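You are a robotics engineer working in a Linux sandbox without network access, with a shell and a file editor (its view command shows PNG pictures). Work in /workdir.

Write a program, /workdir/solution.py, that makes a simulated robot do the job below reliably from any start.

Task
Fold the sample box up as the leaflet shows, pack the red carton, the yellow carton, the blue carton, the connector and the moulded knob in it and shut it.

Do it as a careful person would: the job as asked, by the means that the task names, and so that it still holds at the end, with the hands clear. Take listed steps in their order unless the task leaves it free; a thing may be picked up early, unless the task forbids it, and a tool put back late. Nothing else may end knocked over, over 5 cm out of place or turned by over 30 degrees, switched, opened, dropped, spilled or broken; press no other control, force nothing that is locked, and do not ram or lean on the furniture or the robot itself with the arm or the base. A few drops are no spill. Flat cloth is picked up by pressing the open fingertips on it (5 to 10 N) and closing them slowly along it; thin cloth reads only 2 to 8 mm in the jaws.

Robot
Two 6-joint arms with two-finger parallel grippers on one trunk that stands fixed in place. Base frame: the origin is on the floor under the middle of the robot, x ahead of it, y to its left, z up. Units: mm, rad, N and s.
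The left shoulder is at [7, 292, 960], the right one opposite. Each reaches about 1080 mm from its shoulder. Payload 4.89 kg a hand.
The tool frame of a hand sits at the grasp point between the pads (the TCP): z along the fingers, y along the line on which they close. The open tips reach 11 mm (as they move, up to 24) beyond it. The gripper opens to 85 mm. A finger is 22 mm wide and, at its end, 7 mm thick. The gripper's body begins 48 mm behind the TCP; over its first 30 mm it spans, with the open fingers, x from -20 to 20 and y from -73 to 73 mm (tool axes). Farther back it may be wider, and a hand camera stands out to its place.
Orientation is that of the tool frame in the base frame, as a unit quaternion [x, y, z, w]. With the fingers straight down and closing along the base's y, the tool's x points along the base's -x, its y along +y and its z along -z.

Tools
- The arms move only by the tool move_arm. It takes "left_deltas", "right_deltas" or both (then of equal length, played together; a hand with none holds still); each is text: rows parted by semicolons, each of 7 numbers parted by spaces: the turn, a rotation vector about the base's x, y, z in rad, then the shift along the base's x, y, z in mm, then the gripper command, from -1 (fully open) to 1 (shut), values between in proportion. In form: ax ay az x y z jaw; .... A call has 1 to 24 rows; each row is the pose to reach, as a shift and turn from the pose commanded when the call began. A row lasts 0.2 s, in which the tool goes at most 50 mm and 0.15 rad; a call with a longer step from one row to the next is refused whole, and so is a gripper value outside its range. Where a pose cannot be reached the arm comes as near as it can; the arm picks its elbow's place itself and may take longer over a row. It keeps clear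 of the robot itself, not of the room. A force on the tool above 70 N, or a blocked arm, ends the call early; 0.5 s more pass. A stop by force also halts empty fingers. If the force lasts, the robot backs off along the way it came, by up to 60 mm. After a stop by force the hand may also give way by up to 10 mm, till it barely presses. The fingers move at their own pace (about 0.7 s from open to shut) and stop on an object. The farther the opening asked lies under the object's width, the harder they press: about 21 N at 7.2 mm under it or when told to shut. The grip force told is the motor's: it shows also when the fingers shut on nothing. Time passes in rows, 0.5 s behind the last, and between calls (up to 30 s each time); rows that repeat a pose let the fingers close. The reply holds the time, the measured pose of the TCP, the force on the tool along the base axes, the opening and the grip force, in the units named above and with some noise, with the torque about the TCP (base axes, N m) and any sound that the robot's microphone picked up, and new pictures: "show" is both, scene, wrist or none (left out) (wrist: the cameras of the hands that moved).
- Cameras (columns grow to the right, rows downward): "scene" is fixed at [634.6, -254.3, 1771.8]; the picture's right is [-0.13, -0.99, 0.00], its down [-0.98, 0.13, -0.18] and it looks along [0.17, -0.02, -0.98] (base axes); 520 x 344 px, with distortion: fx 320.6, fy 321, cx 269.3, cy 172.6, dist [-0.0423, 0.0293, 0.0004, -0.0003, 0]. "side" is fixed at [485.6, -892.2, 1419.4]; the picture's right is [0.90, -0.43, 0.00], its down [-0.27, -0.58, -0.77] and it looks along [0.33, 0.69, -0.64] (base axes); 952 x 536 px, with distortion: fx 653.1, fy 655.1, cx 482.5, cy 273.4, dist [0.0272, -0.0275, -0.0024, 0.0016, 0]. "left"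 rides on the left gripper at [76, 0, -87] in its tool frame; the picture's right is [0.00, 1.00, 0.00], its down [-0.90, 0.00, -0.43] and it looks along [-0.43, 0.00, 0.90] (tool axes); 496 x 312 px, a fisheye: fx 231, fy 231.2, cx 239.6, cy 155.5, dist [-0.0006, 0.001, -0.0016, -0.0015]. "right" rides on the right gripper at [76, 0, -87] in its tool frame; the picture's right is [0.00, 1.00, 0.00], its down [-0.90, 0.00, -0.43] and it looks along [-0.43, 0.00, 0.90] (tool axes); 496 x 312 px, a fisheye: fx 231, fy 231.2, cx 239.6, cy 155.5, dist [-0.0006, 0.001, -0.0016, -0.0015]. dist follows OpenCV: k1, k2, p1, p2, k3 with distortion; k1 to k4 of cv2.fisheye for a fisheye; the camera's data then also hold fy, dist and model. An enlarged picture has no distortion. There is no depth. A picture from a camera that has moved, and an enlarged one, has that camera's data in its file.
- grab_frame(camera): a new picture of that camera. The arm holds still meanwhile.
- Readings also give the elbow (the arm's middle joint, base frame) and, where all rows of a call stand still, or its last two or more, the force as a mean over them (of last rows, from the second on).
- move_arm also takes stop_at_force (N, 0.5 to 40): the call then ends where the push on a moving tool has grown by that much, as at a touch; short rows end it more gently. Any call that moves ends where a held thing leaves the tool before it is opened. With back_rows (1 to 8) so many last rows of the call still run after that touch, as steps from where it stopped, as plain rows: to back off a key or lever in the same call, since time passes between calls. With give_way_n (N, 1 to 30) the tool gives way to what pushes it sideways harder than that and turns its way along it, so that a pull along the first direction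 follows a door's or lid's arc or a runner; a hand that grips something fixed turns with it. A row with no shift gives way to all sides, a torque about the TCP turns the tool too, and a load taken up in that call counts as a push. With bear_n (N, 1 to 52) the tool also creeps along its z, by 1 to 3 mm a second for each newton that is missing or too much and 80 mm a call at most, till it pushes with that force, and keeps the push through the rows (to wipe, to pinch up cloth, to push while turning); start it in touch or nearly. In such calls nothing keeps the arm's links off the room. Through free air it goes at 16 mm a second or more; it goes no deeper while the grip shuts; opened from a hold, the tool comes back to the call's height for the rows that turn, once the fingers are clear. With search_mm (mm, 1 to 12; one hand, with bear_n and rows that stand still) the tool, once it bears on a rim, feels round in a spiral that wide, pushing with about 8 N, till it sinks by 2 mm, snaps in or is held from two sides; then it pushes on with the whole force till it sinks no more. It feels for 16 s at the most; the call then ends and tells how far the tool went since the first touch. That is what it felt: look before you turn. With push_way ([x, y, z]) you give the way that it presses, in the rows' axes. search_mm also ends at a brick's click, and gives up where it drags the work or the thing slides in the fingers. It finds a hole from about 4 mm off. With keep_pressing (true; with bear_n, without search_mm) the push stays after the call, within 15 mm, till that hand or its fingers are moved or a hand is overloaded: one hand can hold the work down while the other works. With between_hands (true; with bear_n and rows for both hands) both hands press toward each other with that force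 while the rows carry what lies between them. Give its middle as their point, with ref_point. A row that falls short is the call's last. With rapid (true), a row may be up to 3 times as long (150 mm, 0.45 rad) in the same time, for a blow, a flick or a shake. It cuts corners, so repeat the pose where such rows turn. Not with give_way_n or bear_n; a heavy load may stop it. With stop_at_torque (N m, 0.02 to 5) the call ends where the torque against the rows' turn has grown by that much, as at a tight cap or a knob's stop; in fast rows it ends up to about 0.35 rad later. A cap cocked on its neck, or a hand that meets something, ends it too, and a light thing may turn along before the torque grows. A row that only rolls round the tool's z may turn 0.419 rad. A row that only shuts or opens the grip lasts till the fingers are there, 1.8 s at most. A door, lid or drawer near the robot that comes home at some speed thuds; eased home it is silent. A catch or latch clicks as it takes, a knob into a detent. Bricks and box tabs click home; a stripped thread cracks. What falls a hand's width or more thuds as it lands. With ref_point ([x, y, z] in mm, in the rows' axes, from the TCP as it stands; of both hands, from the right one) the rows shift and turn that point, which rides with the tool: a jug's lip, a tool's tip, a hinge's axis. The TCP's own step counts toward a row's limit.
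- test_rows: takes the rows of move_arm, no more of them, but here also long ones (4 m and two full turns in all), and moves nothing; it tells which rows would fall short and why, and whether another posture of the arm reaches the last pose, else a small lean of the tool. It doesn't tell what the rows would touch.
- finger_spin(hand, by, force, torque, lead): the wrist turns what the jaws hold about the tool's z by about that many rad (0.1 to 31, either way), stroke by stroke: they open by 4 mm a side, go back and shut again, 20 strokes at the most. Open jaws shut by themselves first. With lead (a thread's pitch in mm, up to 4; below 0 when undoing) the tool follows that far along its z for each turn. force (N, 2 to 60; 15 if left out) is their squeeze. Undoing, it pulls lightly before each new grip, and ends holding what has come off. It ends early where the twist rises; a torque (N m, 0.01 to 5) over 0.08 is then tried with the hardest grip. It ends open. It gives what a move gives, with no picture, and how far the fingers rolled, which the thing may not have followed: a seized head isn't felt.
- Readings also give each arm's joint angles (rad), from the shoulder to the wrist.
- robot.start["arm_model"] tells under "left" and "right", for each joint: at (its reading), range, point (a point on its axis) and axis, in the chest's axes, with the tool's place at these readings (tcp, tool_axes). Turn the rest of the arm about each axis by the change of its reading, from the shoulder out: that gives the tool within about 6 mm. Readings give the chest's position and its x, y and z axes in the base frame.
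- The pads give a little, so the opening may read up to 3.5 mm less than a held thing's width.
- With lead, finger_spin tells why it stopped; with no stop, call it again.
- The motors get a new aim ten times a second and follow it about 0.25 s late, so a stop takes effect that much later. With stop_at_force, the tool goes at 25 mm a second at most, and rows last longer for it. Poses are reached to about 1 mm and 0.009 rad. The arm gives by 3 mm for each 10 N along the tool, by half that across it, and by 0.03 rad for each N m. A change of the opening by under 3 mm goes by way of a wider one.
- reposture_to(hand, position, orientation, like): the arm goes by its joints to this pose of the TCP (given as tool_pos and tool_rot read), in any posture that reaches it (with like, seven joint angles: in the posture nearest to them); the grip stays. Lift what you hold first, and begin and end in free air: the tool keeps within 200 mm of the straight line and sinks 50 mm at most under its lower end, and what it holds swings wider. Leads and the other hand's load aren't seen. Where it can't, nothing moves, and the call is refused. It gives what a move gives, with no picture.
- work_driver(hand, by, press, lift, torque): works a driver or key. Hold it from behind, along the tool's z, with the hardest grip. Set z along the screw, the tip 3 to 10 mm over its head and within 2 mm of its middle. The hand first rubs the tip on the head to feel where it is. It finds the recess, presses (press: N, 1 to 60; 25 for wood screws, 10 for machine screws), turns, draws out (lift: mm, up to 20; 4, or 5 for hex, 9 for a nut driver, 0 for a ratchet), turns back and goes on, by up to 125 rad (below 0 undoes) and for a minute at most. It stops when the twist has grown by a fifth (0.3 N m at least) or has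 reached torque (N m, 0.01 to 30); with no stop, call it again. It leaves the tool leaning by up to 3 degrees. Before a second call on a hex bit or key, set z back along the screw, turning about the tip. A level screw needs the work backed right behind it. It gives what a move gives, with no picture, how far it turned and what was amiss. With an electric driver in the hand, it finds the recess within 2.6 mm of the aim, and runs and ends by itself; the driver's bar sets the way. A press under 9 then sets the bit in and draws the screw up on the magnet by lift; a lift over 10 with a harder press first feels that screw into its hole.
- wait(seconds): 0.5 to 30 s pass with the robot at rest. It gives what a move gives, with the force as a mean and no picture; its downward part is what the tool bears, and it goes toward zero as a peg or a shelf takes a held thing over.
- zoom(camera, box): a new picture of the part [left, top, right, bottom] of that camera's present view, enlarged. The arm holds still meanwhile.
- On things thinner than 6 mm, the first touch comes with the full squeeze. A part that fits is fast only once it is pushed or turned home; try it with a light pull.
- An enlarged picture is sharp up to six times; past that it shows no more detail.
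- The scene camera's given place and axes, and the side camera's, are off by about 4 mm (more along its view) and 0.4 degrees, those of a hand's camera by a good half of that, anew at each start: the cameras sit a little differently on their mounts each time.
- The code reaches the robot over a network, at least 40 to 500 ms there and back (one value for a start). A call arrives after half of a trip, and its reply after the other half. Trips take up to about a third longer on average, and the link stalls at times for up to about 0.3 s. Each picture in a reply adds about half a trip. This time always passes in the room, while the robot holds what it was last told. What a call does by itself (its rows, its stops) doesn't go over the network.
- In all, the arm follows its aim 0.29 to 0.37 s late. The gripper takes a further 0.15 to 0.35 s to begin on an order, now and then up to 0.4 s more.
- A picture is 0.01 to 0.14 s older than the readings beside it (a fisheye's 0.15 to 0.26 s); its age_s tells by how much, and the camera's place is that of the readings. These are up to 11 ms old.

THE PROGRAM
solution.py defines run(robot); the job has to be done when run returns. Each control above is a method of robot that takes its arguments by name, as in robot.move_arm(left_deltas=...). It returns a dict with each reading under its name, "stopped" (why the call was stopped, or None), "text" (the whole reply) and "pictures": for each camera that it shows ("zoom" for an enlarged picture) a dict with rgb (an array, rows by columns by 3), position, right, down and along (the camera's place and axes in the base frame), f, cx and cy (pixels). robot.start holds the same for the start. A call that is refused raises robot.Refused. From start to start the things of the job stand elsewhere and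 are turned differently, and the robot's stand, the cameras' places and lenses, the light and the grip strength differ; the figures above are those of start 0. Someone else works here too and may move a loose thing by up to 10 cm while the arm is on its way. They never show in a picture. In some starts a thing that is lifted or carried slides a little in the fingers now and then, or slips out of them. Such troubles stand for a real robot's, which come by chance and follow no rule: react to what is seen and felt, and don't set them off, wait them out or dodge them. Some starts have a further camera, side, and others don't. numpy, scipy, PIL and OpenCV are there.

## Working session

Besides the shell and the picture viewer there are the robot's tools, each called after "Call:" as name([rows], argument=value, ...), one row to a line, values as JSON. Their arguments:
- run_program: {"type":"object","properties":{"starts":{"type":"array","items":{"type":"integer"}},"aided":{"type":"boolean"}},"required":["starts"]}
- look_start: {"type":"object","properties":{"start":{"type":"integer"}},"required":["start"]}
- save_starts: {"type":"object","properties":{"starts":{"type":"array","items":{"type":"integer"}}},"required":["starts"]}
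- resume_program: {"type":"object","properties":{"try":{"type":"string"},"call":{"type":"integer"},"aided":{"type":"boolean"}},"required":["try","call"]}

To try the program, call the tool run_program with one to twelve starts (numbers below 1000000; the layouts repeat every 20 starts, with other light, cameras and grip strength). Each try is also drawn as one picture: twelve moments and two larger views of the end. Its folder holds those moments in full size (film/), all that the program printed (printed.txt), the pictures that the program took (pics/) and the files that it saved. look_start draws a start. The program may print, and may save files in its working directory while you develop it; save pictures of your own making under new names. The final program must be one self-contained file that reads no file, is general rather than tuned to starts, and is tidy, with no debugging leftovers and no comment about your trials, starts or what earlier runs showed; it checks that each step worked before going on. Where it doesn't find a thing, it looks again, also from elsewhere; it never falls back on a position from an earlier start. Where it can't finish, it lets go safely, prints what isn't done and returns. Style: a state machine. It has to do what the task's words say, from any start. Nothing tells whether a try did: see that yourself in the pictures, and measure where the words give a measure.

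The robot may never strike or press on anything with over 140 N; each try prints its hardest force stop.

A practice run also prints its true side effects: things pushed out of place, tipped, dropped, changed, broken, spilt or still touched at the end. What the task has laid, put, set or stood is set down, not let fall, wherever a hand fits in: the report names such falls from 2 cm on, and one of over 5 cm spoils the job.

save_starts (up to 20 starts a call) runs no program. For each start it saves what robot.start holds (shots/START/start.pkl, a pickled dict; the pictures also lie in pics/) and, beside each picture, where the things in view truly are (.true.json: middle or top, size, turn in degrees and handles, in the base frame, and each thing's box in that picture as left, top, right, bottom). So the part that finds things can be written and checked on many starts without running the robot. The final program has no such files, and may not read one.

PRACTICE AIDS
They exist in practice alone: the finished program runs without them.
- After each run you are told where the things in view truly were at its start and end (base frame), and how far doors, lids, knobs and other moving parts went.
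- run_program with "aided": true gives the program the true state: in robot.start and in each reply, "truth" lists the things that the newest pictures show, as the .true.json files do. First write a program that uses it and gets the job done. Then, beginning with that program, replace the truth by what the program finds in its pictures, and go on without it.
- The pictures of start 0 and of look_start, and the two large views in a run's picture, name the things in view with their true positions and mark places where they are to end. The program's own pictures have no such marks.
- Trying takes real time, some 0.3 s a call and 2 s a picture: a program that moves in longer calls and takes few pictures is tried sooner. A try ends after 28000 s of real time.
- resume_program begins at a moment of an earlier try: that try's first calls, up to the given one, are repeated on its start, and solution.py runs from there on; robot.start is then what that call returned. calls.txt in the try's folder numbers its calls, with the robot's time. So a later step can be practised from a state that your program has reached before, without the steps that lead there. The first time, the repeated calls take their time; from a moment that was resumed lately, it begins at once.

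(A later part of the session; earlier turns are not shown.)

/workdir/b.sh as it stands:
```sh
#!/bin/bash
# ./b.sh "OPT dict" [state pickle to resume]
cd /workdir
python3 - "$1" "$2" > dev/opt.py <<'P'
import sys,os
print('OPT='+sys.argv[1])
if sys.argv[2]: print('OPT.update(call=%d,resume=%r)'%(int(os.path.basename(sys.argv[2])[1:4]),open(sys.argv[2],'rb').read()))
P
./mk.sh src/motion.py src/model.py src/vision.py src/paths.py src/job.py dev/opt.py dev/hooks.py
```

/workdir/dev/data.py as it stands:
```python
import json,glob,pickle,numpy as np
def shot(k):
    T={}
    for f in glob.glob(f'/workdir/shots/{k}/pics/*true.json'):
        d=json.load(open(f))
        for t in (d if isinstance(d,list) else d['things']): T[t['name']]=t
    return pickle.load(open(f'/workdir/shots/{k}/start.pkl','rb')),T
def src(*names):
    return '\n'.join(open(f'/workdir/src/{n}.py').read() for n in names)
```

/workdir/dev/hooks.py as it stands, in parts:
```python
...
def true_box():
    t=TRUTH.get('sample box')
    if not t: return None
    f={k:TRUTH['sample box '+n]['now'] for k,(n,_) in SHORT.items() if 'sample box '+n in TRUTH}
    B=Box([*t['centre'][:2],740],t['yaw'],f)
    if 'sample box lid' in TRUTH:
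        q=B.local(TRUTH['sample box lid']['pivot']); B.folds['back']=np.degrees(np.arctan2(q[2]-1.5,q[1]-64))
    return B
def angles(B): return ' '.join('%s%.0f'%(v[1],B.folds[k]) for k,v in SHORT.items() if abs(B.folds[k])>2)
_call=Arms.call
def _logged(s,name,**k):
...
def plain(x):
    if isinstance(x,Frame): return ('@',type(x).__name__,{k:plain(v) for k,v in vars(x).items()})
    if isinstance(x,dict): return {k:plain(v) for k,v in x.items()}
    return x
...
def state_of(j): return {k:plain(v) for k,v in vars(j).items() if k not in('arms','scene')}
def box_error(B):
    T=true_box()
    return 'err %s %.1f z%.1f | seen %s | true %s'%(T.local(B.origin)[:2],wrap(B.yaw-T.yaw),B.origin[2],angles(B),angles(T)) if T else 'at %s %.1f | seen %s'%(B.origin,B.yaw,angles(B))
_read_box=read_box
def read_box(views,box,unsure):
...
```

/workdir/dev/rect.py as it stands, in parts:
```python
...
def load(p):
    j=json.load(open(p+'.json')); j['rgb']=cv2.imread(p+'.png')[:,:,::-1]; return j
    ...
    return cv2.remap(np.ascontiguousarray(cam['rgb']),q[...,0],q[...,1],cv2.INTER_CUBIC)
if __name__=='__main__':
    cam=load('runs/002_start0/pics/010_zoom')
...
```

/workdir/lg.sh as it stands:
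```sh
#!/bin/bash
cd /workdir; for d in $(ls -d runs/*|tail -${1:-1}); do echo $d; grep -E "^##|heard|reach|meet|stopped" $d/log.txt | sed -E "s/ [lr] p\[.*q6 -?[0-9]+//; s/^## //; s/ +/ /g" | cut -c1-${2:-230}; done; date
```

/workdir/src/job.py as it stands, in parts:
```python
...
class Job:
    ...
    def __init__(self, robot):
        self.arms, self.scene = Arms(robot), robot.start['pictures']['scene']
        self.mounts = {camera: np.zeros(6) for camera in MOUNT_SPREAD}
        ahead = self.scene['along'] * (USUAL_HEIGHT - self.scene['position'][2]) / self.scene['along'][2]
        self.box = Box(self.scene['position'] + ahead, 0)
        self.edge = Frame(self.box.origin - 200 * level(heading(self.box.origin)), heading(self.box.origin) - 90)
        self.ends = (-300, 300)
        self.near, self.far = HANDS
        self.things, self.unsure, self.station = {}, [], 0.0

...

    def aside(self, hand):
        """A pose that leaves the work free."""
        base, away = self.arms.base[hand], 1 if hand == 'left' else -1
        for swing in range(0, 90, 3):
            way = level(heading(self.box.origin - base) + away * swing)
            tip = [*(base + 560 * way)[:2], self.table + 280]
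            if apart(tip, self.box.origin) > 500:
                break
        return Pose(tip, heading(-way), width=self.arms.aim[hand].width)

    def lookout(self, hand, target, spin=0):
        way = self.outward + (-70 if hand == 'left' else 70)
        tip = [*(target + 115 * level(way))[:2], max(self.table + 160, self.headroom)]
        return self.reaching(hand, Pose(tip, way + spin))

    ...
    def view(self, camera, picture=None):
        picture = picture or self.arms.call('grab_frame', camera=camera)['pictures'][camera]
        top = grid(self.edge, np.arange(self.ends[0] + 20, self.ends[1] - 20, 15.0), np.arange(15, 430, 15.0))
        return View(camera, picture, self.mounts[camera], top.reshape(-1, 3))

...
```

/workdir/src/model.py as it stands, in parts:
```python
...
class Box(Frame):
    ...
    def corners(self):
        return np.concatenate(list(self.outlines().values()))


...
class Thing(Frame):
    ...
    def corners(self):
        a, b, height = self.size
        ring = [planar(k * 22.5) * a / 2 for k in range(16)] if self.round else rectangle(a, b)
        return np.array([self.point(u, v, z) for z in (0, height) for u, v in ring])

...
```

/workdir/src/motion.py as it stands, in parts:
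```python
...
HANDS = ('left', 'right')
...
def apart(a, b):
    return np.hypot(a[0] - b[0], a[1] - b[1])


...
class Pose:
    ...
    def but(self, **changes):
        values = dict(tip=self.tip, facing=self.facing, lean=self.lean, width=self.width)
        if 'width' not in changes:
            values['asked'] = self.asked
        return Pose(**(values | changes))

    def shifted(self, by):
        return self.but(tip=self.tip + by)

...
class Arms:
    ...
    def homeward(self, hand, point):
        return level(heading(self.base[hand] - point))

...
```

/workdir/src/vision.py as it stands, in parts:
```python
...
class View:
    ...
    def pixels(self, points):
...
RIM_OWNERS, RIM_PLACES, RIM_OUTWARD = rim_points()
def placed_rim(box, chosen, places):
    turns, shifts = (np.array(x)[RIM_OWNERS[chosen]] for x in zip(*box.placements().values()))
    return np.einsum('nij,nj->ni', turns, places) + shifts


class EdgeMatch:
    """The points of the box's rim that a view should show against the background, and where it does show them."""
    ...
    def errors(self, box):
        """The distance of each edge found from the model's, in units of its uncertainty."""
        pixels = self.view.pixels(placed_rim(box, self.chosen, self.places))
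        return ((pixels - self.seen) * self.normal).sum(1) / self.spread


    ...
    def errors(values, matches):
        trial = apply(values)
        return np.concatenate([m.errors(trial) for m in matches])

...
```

```bash
cd /workdir && ./lg.sh 2
```

```text
runs/036_start0
---- call 0 t0 find
1 move t 2.5 stopped in row 10 (right hand): the arm was blocked; the commanded pose is now the measured one the right forearm leant on something, up to 21 N stops so far: 1 | 
SETBACK Setback('stopped in row 10 (right hand): the arm was blocked; the commanded pose is now the measured one') [1461, 920, 860, 813, 239]
---- call 2 t4 find
5 move t 7.6 stopped in row 4 (right hand): the arm was blocked; the commanded pose is now the measured one the right forearm leant on something, up to 17 N stops so far: 2 | 
SETBACK Setback('stopped in row 4 (right hand): the arm was blocked; the commanded pose is now the measured one') [1461, 930, 813, 239]
---- call 6 t9 find
9 move t 13.1 stopped in row 3 (right hand): the arm was blocked; the commanded pose is now the measured one the right forearm leant on something, up to 80 N hardest press of base, trunk or arm so far: 54 N stops so far: 3 | 
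SETBACK Setback('stopped in row 3 (right hand): the arm was blocked; the commanded pose is now the measured one') [1461, 930, 813, 239]
end call 9 t13
runs/036_start8
---- call 0 t0 find
---- call 7 t16 calibrate edge [ 590.9 -178.8 739.7] -90.0 (np.float64(-338.0), np.float64(371.0))
8 look v1 q0.61 err [1. 1.1] -0.1 z739.7 | seen | true cpu0.2
calib q0.72 err [ 1. -0.2] -0.2 z739.7 | seen | true {'left': [-1.03, -1.01, -3.12, 0.14, -0.07, 0.12], 'right': [-1.18, -1.09, -0.88, 0.18, -0.33, -0.28], 'scene': [2.76, -0.85, 2.47, 0.24, -0.11, -0.15]}
14 search v3 scene q0.52 red carton [ 943.9 -518.7 739.7] size (42, 30, 17) err [ 1.9 -1.7] 3 tilt 0
14 search v4 scene q0.11 yellow carton [ 647.3 -349.4 739.7] size (42, 30, 17) err [-2.7 -0.4] -1 tilt 0
HELP thing
14 search v5 scene q0.20 blue carton [ 854.3 -367.8 739.7] size (42, 30, 17) err [ 1.3 -1.8] -5 tilt 0
HELP thing
14 search v6 scene q0.51 connector [944.8 -33.2 739.7] size (46, 18, 17) err [ 1.8 -0.2] -1 tilt 0
14 search v7 scene q0.90 moulded knob [761.5 32.9 739.7] size (32, 32, 16) err [ 0.5 -1.1] 0 tilt 0
---- call 14 t38 make_room edge [ 590.1 -178.8 739.7] -90.2 (np.float64(-338.0), np.float64(371.0))
15 guard v8 q0.78 [ 0.7 -1.6] ok true shift [-1. 0.1]
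---- call 18 t53 sides
19 look v9 q0.77 err [0.4 0.2] 0.2 z739.7 | seen | true cpu0.2
20 guard v10 q0.79 [ 0.6 -0.8] ok true shift [-0.4 -0.2]
---- call 23 t66 sides
24 look v11 q0.75 err [ 0.6 -0. ] 0.5 z739.7 | seen | true cpu0.2
25 guard v12 q0.61 [-0.8 -1.3] ok true shift [-0.6 0. ]
---- call 31 t93 sides
32 look v13 q0.67 err [ 0.9 -0.2] 0.2 z739.7 | seen Rs80 | true Rs80 cpu0.2
33 guard v14 q0.63 [ 0.3 -0.2] ok true shift [-0.9 0.2]
---- call 39 t120 sides
40 look v15 q0.70 err [1. 0.3] -0.4 z739.7 | seen Ls77 Rs80 | true Ls80 Rs79 cpu0.2
end call 40 t125
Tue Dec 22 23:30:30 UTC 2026
```

```bash
cd /workdir
head -5 runs/036_start0/log.txt | cut -c1-300; ls runs/036_start0 runs/036_start0/film
```

```text
## ---- call 0 t0 find
1 move t 2.5 l p[ 555.2  160.2 1030.3] F[0.6 0.3 0.2] w85.1 q6 -14 r p[ 535.4 -694.  1029.1] F[1.  0.4 0.9] w85.0 q6 -15 stopped in row 10 (right hand): the arm was blocked; the commanded pose is now the measured one the right forearm leant on something, up to 21 N stops so far: 1 | 
## SETBACK Setback('stopped in row 10 (right hand): the arm was blocked; the commanded pose is now the measured one') [1461, 920, 860, 813, 239]
2 move t 3.6 l p[ 555.3  159.9 1030.3] F[-0.4  0.   0. ] w85.1 q6 -14 r p[ 535.6 -694.4 1028.8] F[ 0.2  0.  -0.3] w85.0 q6 -15  stops so far: 1 | 
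## ---- call 2 t4 find
runs/036_start0:
calls.txt
film
film.png
log.txt
pics
printed.txt
s000_find.pkl
s002_find.pkl
s006_find.pkl
solution.py

runs/036_start0/film:
00_0s.png
01_0s.png
02_6s.png
03_6s.png
04_6s.png
05_6s.png
06_11s.png
07_11s.png
08_11s.png
09_11s.png
10_13s.png
11_13s.png
```

View /workdir/runs/036_start0/film.png

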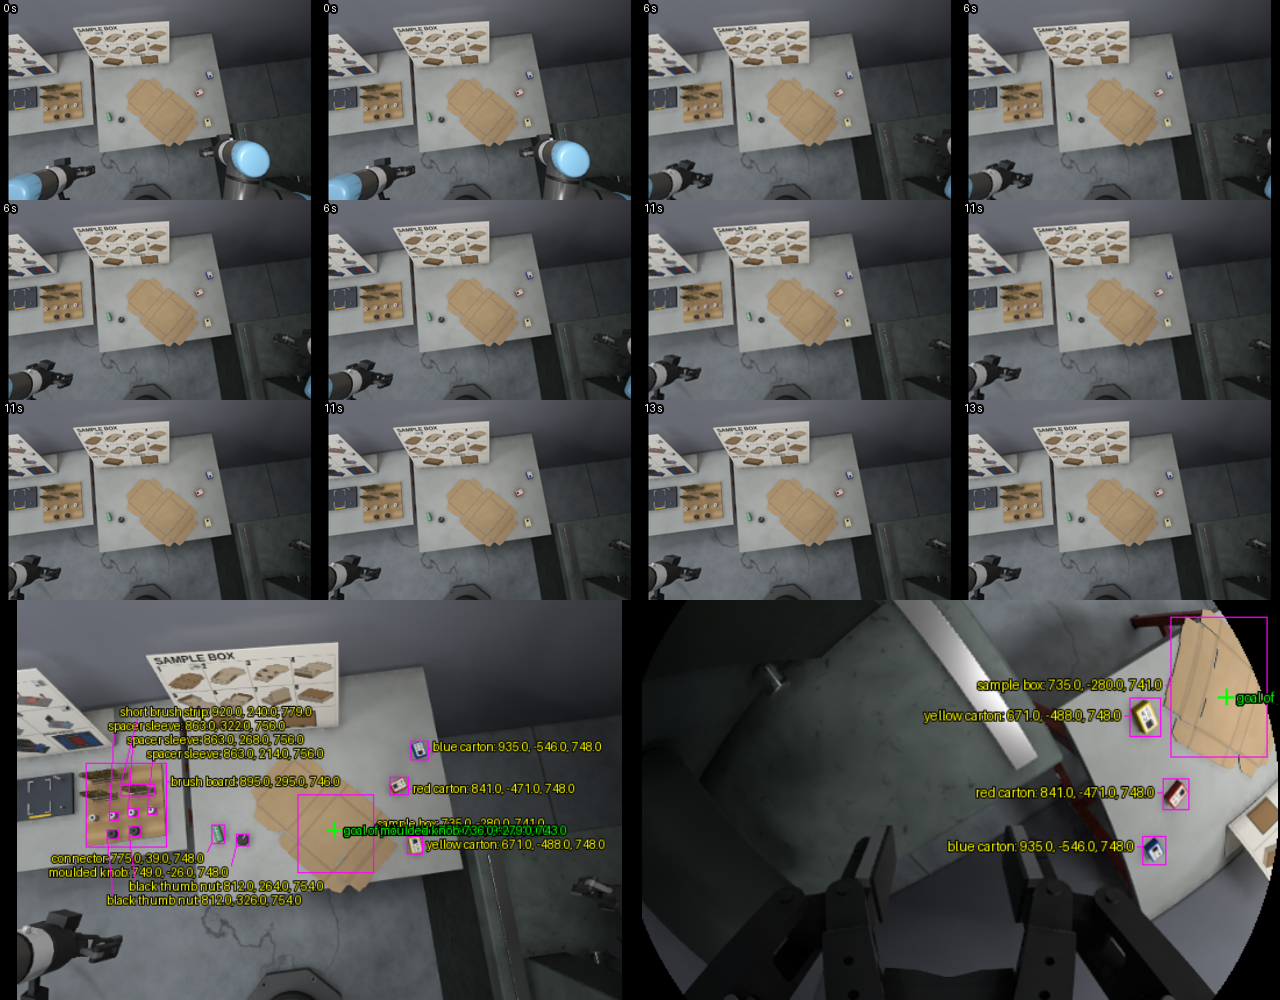

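```bash
cd /workdir && python3 - <<'E'
import sys; sys.path.insert(0,'dev')
from data import *
from PIL import Image, ImageDraw
W=Image.new('RGB',(5*400,4*265))
for k in range(20):
    s,T=shot(k); a=s['pictures']['scene']['rgb']; a=(255*(a/255.)**0.65).astype(np.uint8)
    im=Image.fromarray(a).resize((400,265)); ImageDraw.Draw(im).text((5,5),str(k),fill='yellow'); W.paste(im,(k%5*400,k//5*265))
    print(k,s['left_tool_pos'],s['right_tool_pos'],np.round(s['pictures']['scene']['position']))
W.save('pics/scenes.png')
E
```

```text
0 [556.0, 69.5, 1073.1] [561.3, -436.7, 1056.6] [ 635. -254. 1772.]
1 [558.9, 44.6, 1065.5] [627.2, -461.9, 993.1] [ 629. -436. 1692.]
2 [354.4, 497.0, 984.5] [466.4, 85.3, 988.9] [ 589.  311. 1768.]
3 [602.6, 113.0, 992.6] [506.6, -387.4, 973.3] [ 785. -112. 1741.]
4 [645.5, 41.3, 975.2] [543.9, -491.8, 1044.5] [ 607. -407. 1750.]
5 [554.9, 78.1, 1060.2] [560.8, -396.5, 1038.9] [ 430.  -72. 1706.]
6 [560.5, 9.9, 1033.2] [501.3, -411.1, 1052.4] [ 643. -322. 1712.]
7 [556.0, 69.6, 1030.2] [424.0, -435.0, 1013.3] [ 635. -223. 1752.]
8 [557.9, 54.0, 1048.2] [611.5, -517.5, 1037.7] [ 486. -299. 1754.]
9 [559.0, 40.5, 1078.3] [534.2, -530.6, 1038.8] [ 609. -386. 1752.]
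10 [557.3, 58.9, 1063.0] [475.7, -370.7, 985.4] [ 648. -477. 1738.]
11 [634.4, 127.7, 1018.2] [541.3, -536.3, 1031.6] [ 657. -147. 1779.]
12 [558.2, 51.3, 1039.0] [502.7, -373.2, 1043.8] [ 536. -348. 1710.]
13 [595.0, 87.2, 994.0] [617.8, -450.0, 1038.9] [ 559. -277. 1704.]
14 [556.9, 62.7, 1029.0] [606.1, -461.2, 1036.0] [ 628.   16. 1717.]
15 [560.2, -13.3, 1018.4] [568.2, -492.7, 1071.1] [ 671. -459. 1723.]
16 [556.3, 68.1, 1043.9] [559.8, -504.7, 997.3] [ 591. -173. 1737.]
17 [549.1, 112.7, 1076.9] [638.5, -471.5, 997.8] [ 512. -190. 1751.]
18 [597.9, 110.6, 1034.1] [644.8, -425.7, 983.6] [ 646.  -94. 1761.]
19 [554.0, 84.2, 1077.5] [459.0, -387.5, 1052.1] [ 433. -104. 1698.]
```

View /workdir/pics/scenes.png

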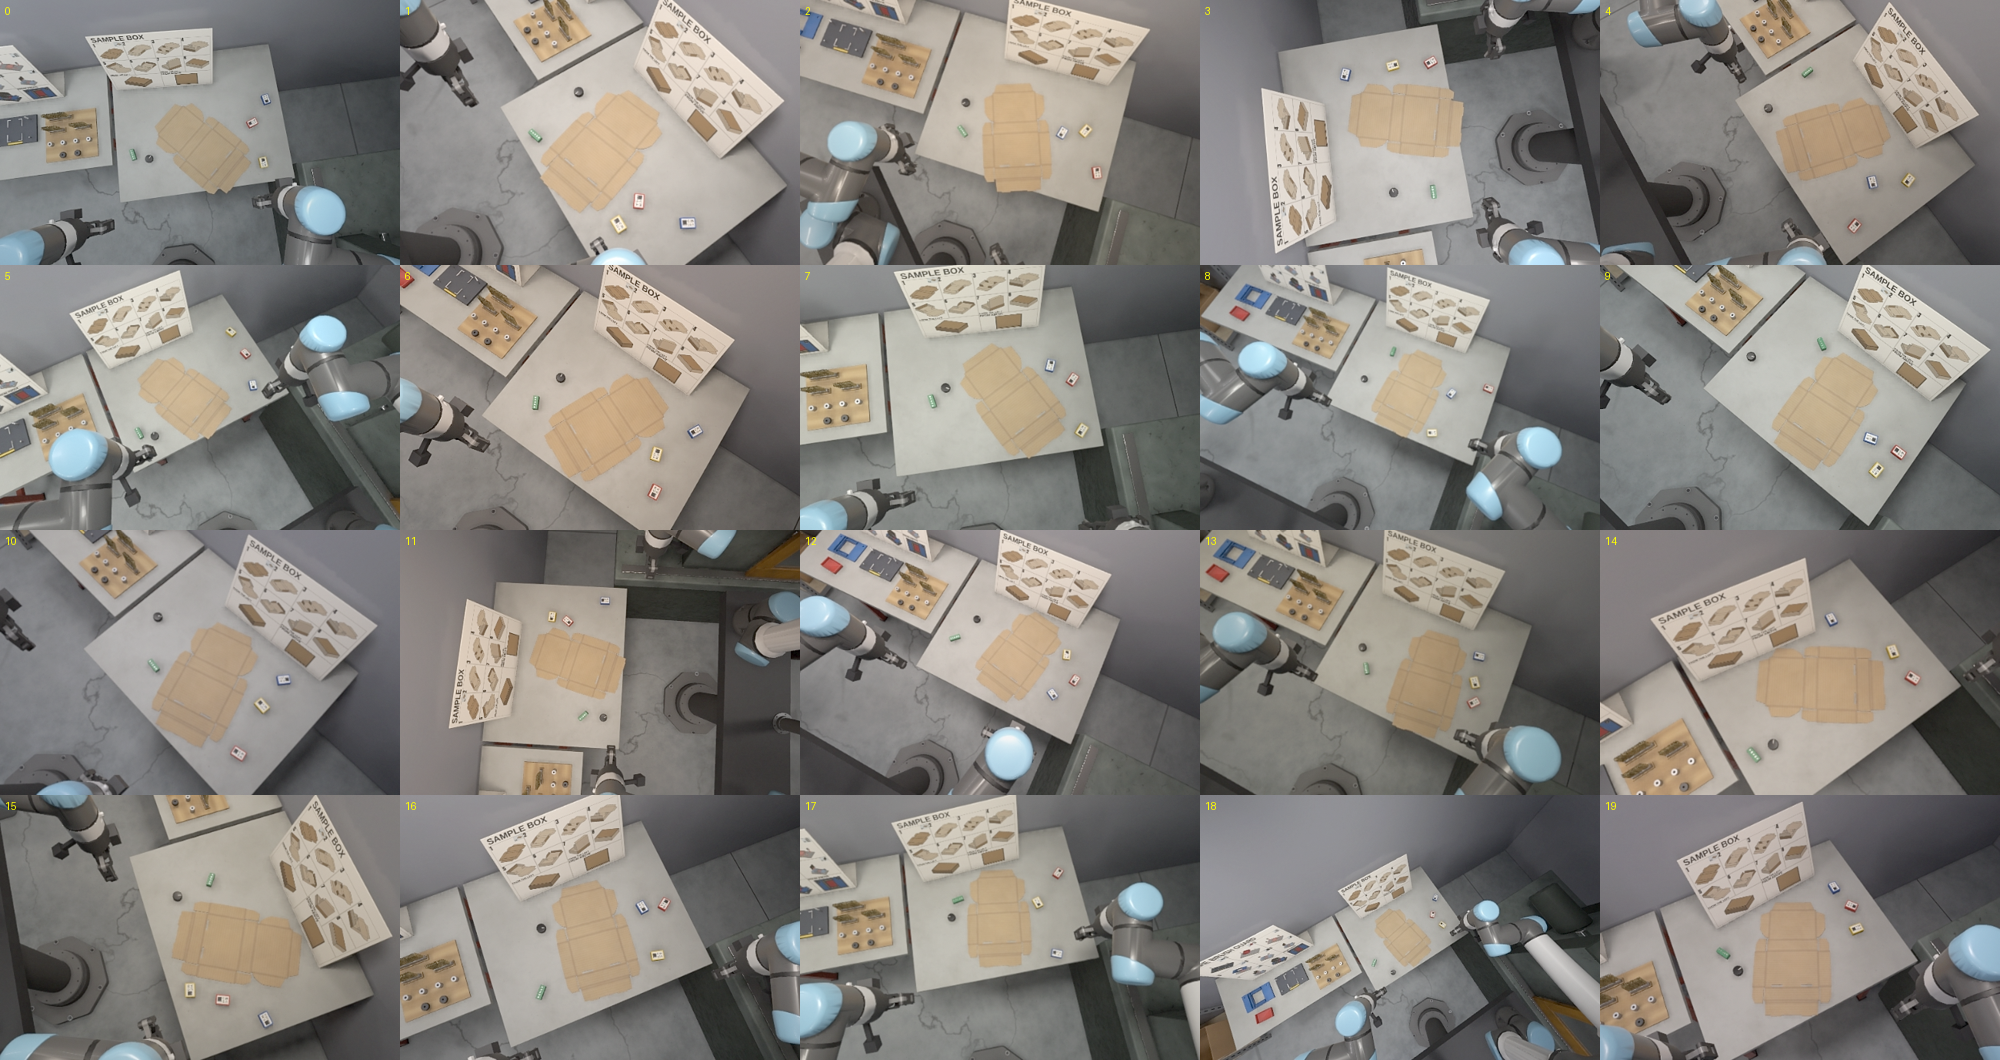

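```bash
cd /workdir && python3 - <<'E'
import sys; sys.path.insert(0,'dev')
from data import *
from PIL import Image, ImageDraw
W=Image.new('RGB',(2*950,2*620))
for i,(k,c) in enumerate(((18,'scene'),(11,'scene'),(0,'right'),(2,'right'))):
    s,T=shot(k); a=s['pictures'][c]['rgb']; a=(255*(a/255.)**0.5).astype(np.uint8)
    im=Image.fromarray(a).resize((950,620),Image.BICUBIC); W.paste(im,(i%2*950,i//2*620))
W.save('pics/machine.png')
for k in range(20):
    s,T=shot(k); print(k,np.round(s['pictures']['side']['position']),np.round(s['pictures']['side']['along'],2))
E
```

```text
0 [ 486. -892. 1419.] [ 0.33  0.7  -0.64]
1 [ 907.  438. 1405.] [-0.18 -0.73 -0.66]
2 [1024. -112. 1536.] [-0.37  0.53 -0.77]
3 [ 586. -662. 1556.] [ 0.26  0.52 -0.82]
4 [  181. -1505.  1781.] [ 0.39  0.72 -0.58]
5 [ 520.  613. 1778.] [ 0.2  -0.64 -0.74]
6 [ 510.  562. 1732.] [ 0.3  -0.63 -0.72]
7 [ 297. -695. 1455.] [ 0.57  0.45 -0.69]
8 [1015. -854. 1476.] [-0.26  0.67 -0.7 ]
9 [ 488. -894. 1401.] [ 0.48  0.63 -0.61]
10 [ 539.  457. 1381.] [ 0.36 -0.75 -0.55]
11 [ 691. -761. 1582.] [ 0.04  0.59 -0.81]
12 [ 645.  393. 1438.] [ 0.26 -0.69 -0.68]
13 [ 571. -843. 1375.] [ 0.23  0.75 -0.62]
14 [ 587.  756. 1627.] [ 0.21 -0.74 -0.63]
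15 [ 619.  308. 1501.] [ 0.26 -0.64 -0.72]
16 [  405. -1492.  1807.] [ 0.25  0.77 -0.58]
17 [ 938. -643. 1620.] [-0.26  0.47 -0.84]
18 [ 373. 1102. 1775.] [ 0.23 -0.8  -0.55]
19 [  340. -1060.  1682.] [ 0.38  0.65 -0.66]
```

View /workdir/pics/machine.png

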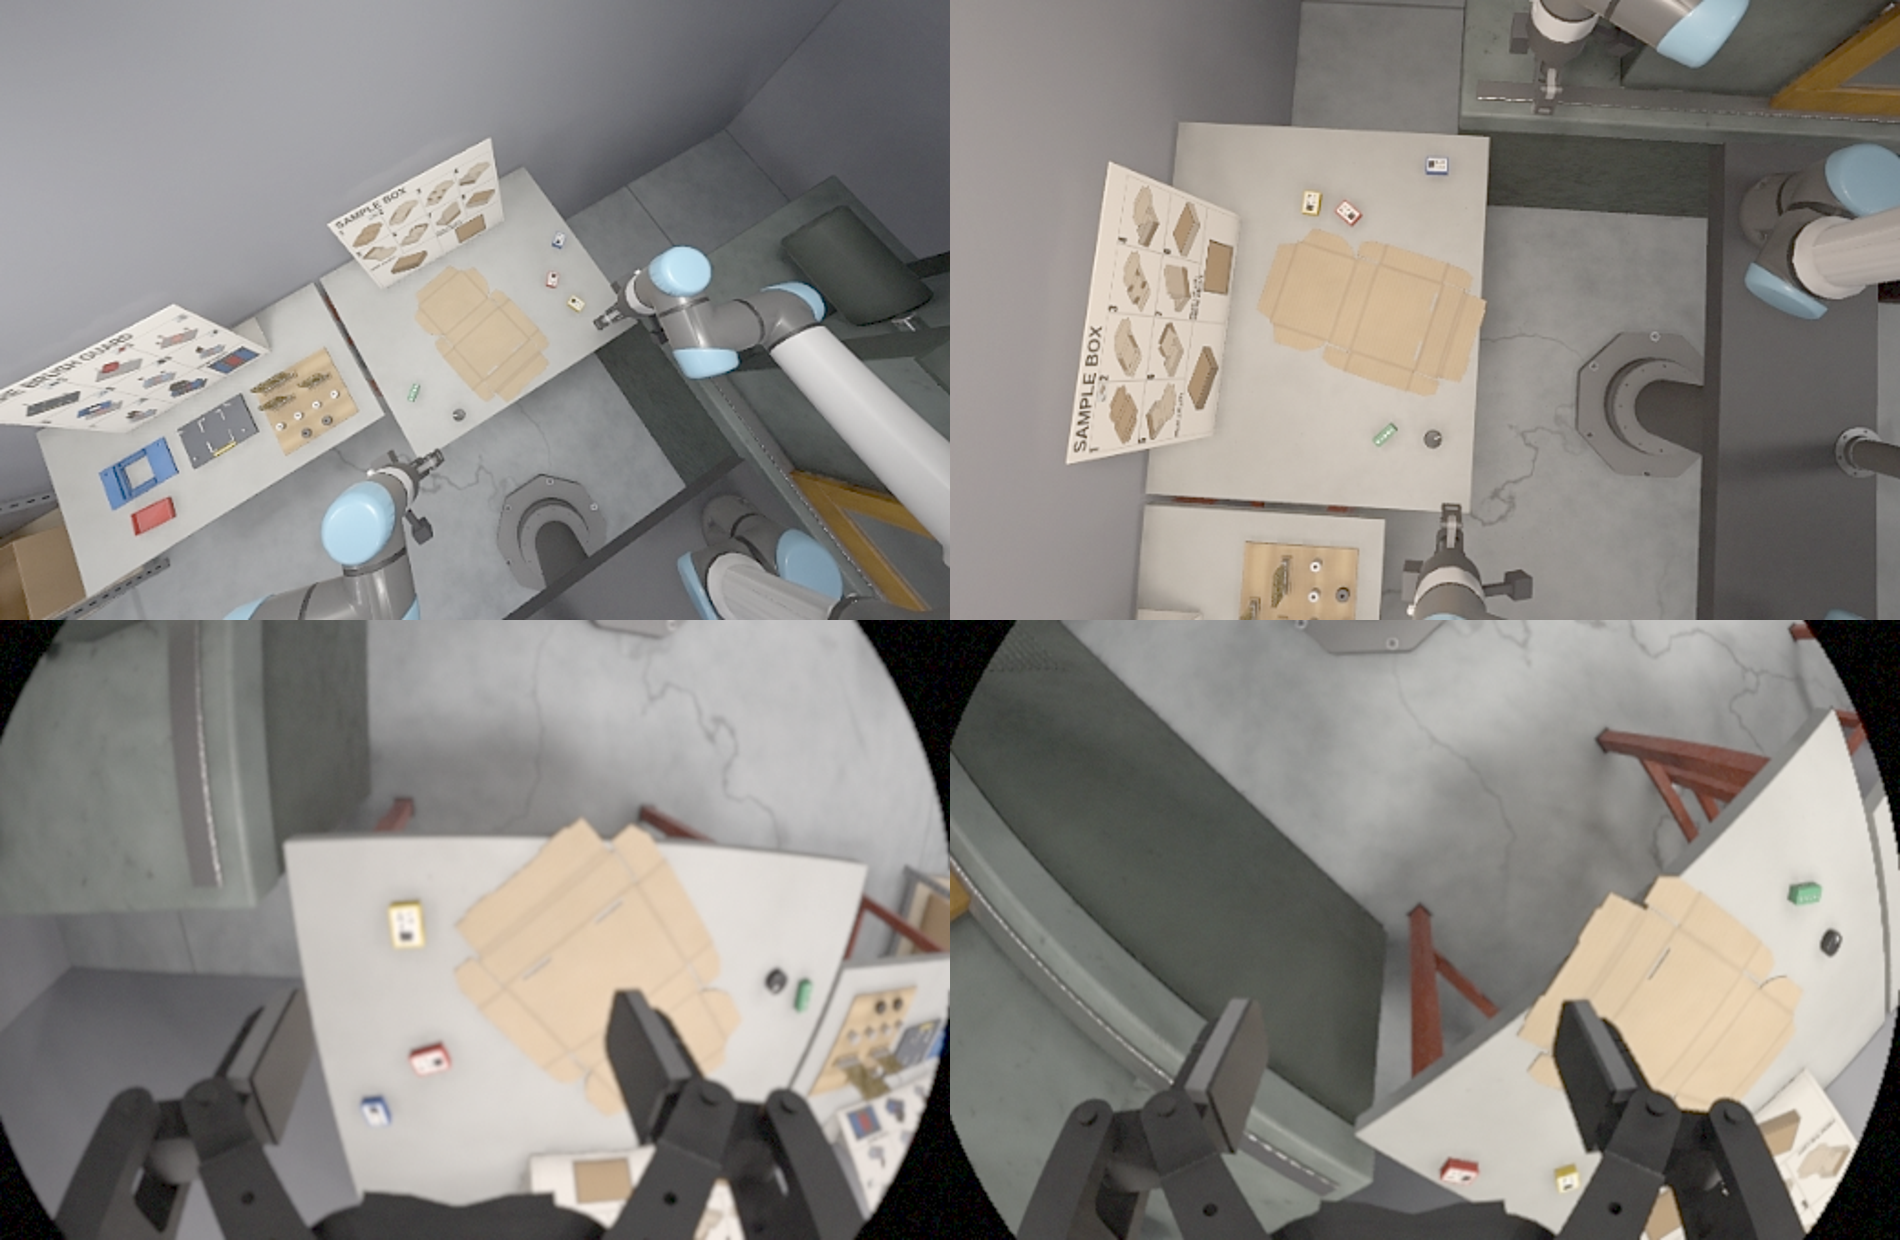

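```bash
cd /workdir && sed -n 1,45p runs/036_start8/log.txt | grep -v "^##" | cut -c1-170 | sed -n 1,26p; python3 - <<'E'
import pickle,glob
for f in sorted(glob.glob('/workdir/runs/036_start8/v*_look.pkl')):
    d=pickle.load(open(f,'rb')); t=d['truth']['sample box']; print(f[-14:],t['centre'],t['yaw'],d['job']['station'],d['job']['edge'][2]['origin'])
p='/workdir/src/job.py'; s=open(p).read()
a=s.index("    def aside(self, hand):"); b=s.index("    def lookout(")
s=s[:a]+'''    def aside(self, hand):
        """A pose that leaves the work free: the one in which the hand began, drawn in toward its shoulder."""
        pose = self.first_poses[hand]
        spare = max(0, apart(pose.tip, self.arms.base[hand]) - 440)
        return pose.shifted(spare * self.arms.homeward(hand, pose.tip)).but(width=self.arms.aim[hand].width)

'''+s[b:]
s=s.replace("        self.near, self.far = HANDS\n","        (self.near, self.far), self.first_poses = HANDS, dict(self.arms.aim)\n")
open(p,'w').write(s)
p='/workdir/dev/hooks.py'; s=open(p).read()
s=s.replace("if isinstance(x,Frame): return","if isinstance(x,(Frame,Pose)): return")
open(p,'w').write(s)
E
```

```text
1 move t 3.0 l p[ 608.9  310.6 1030.5] F[-0.4  0.5  0.9] w85.1 q6 -14 r p[ 564.3 -670.  1029.5] F[-0.2 -0.1  0.2] w85.2 q6 -14  | 
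3 move t 8.0 r p[ 742.5 -175.4  797.3] F[ 0.5 -0.4  0. ] w0.0 q6 9  | 
4 move t 10.0 r p[ 742.8 -175.1  764.1] F[-0.4 -0.4  0.7] w0.0 q6 9  | 
5 move t 12.0 r p[ 742.8 -175.2  744.1] F[ 0.2  0.  -0.1] w0.0 q6 9  | 
6 move t 14.1 r p[ 742.9 -175.1  742.7] F[-2.1 -0.9  8.1] w0.0 q6 9  | 
7 move t 15.6 r p[ 740.7 -173.4  847.8] F[ 0.4  0.  -0.2] w0.0 q6 9  | 
8 move t 19.2 l p[757.4 -66.1 910.9] F[-0.6 -0.7  0.5] w0.1 q6 -44 r p[ 759.8 -289.   899.4] F[-0.5  0.1 -0.8] w0.0 q6 -70  | 
9 move t 23.2 l p[746.6 -81.8 900.8] F[-0.4  0.   0.1] w0.1 q6 32 r p[ 744.7 -295.6  900.4] F[-0.1  0.3  0.5] w0.0 q6 5  | 
10 move t 27.0 l p[745.6 -80.1 899.6] F[ 0.5 -0.8 -0.9] w0.1 q6 -43 r p[ 746.  -295.7  899.9] F[ 0.6  0.  -0.2] w0.0 q6 -71  | 
11 move t 30.9 l p[745.3 -80.3 900. ] F[-0.7 -0.4  0.1] w0.1 q6 -118 r p[ 746.1 -296.   900. ] F[ 0.5  0.  -0.4] w0.0 q6 -146  | 
12 move t 36.7 l p[ 610.2  310.4 1019.5] F[ 0.6 -0.2  0. ] w0.1 q6 -14 r p[ 561.4 -666.4 1019.8] F[0.  0.9 0.4] w0.0 q6 -14  | 
13 move t 38.1 l p[ 610.2  310.5 1019.5] F[-0.2 -0.5 -0.5] w0.1 q6 -14 r p[ 561.4 -666.2 1019.6] F[-0.5  0.1 -0.7] w0.0 q6 -14  | 
15 move t 44.6 l p[ 609.   308.4 1019.8] F[ 0.  -0.5 -0.4] w0.1 q6 -14 r p[ 763.4 -187.8  794.2] F[-0.3 -0.5 -0.2] w50.4 q6 12  | 
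16 move t 46.2 r p[ 763.6 -185.8  746.7] F[-0.4  0.3 -0.5] w50.4 q6 12  | 
17 move t 51.3 r p[ 619.8 -169.7  742.1] F[ 4.1 -0.2  9.6] w51.7 q6 12  | 
18 move t 52.8 r p[ 616.6 -170.8  843.5] F[-0.1  0.6  0.7] w50.1 q6 12  | 
19 move t 56.4 l p[613.  -64.6 900.7] F[-0.4 -0.9  0.4] w0.1 q6 -40 r p[ 614.7 -278.   903.7] F[-0.6  0.2  0.3] w0.1 q6 -69  | 
20 move t 60.6 l p[ 618.1  343.  1017.6] F[-0.2  0.4 -0.3] w0.1 q6 -14 r p[ 636.8 -170.7  794.4] F[-0.4 -0.1  0.8] w49.4 q6 13  | 
21 move t 62.1 r p[ 633.5 -171.9  748.4] F[-0.1 -0.1 -0.5] w49.4 q6 12  | 
22 move t 64.3 r p[ 625.4 -171.7  743.2] F[ 4.5  0.6 13.2] w50.6 q6 11  | 
23 move t 65.8 r p[ 621.5 -173.8  844.8] F[-1.2  0.7  0.7] w49.9 q6 11  | 
24 move t 69.5 l p[614.7 -61.1 900.6] F[-0.4 -0.5 -0.1] w0.1 q6 -40 r p[ 616.2 -277.   902.8] F[ 0.4  0.6 -0.2] w0.0 q6 -69  | 
25 move t 74.1 l p[ 637.8 -146.8  796.4] F[0.2 0.3 0.5] w0.1 q6 30 r p[ 555.5 -317.1  755.7] F[ 0.2  0.1 -0.5] w0.0 q6 -34  | 
26 move t 75.8 l p[ 637.2 -145.6  747.4] F[0.  0.1 0.6] w0.1 q6 29  | 
27 move t 77.9 l p[ 637.5 -145.8  743.1] F[-9.   4.6 37.3] w0.1 q6 29  | 
28 move t 82.3 r p[ 558.3 -235.6  762.7] F[-0.6 -5.6  4.9] w0.0 q6 -22  | Rs137 RF-4 RB-4
/v001_look.pkl [744.0, -184.0, 741.0] -94.0 0.0 [ 590.88867995 -178.78248166  739.70024   ]
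/v009_look.pkl [614.0, -170.0, 741.0] -92.0 -8.0 [ 590.10127442 -178.77939838  739.70024   ]
/v011_look.pkl [605.0, -170.0, 741.0] -91.0 -8.0 [ 590.10127442 -178.77939838  739.70024   ]
/v013_look.pkl [606.0, -170.0, 741.0] -91.0 -8.0 [ 590.10127442 -178.77939838  739.70024   ]
/v015_look.pkl [607.0, -171.0, 741.0] -90.0 -8.0 [ 590.10127442 -178.77939838  739.70024   ]
```

```bash
cd /workdir && cat > dev/show.py <<'E'
import sys,pickle,glob; sys.path.insert(0,'/workdir/dev')
from data import *
exec(src('motion','model','vision','paths','job'))
def unplain(x):
    if isinstance(x,tuple) and len(x)==3 and isinstance(x[0],str) and x[0]=='@':
        o=object.__new__(globals()[x[1]]); o.__dict__.update({k:unplain(v) for k,v in x[2].items()}); return o
    if isinstance(x,dict): return {k:unplain(v) for k,v in x.items()}
    return x
h=open('/workdir/dev/hooks.py').read()
exec(h[h.index('SHORT='):h.index('_call=Arms')]); exec(h[h.index('def box_error'):h.index('_read_box=')])
np.set_printoptions(precision=1,suppress=True,linewidth=220)
TRUTH={}
def load(f):
    d=pickle.load(open(f,'rb')); j=object.__new__(Job); j.__dict__.update(unplain(d['job']))
    TRUTH.clear(); TRUTH.update(d['truth'])
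    return d,j,[j.view(c,p) for c,p in d['pictures']]
def draw(v,box=None,things=(),scale=2,match=True):
    im=cv2.resize(v.picture['rgb'],None,fx=scale,fy=scale,interpolation=cv2.INTER_CUBIC).copy()
    P=lambda q:tuple(np.round((np.array(q)+0.5)*scale-0.5).astype(int))
    if box is not None:
        for q in v.pixels(placed_rim(box,slice(None),RIM_PLACES)): cv2.circle(im,P(q),1,(0,80,255),-1)
        if match:
            m=EdgeMatch(v,box,3); e=m.errors(box)
            for q,x in zip(m.seen,e): cv2.circle(im,P(q),1,(0,255,0) if abs(x)<3 else (255,0,0),-1)
    for t in things:
        for q in v.pixels(t.corners()): cv2.circle(im,P(q),1,(255,0,255),-1)
    return im
def sheet(ims,name,cols=2):
    H=max(i.shape[0] for i in ims); W=max(i.shape[1] for i in ims); rows=-(-len(ims)//cols)
    out=np.zeros((H*rows,W*cols,3),np.uint8)
    for k,i in enumerate(ims): out[k//cols*H:k//cols*H+i.shape[0],k%cols*W:k%cols*W+i.shape[1]]=i
    cv2.imwrite('/workdir/pics/'+name,out[...,::-1])
if __name__=='__main__':
    ims=[]
    for a in sys.argv[2:]:
        d,j,vs=load(glob.glob('/workdir/runs/%s/v%03d_*.pkl'%(sys.argv[1],int(a)))[0])
        B=j.box
        if d['kind']=='look': B,q=read_box(vs,j.box,j.unsure); print(a,q,box_error(B))
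        ims+=[draw(v,B,list(j.things.values()),1.7) for v in vs]
    sheet(ims,'show.png')
E
python3 dev/show.py 036_start8 14 15; ./b.sh "dict(help=1,setbacks=2)"
```

```text
15 0.6950354609929078 err [1.  0.3] -0.4 z739.7 | seen Ls77 Rs80 | true Ls80 Rs79
```

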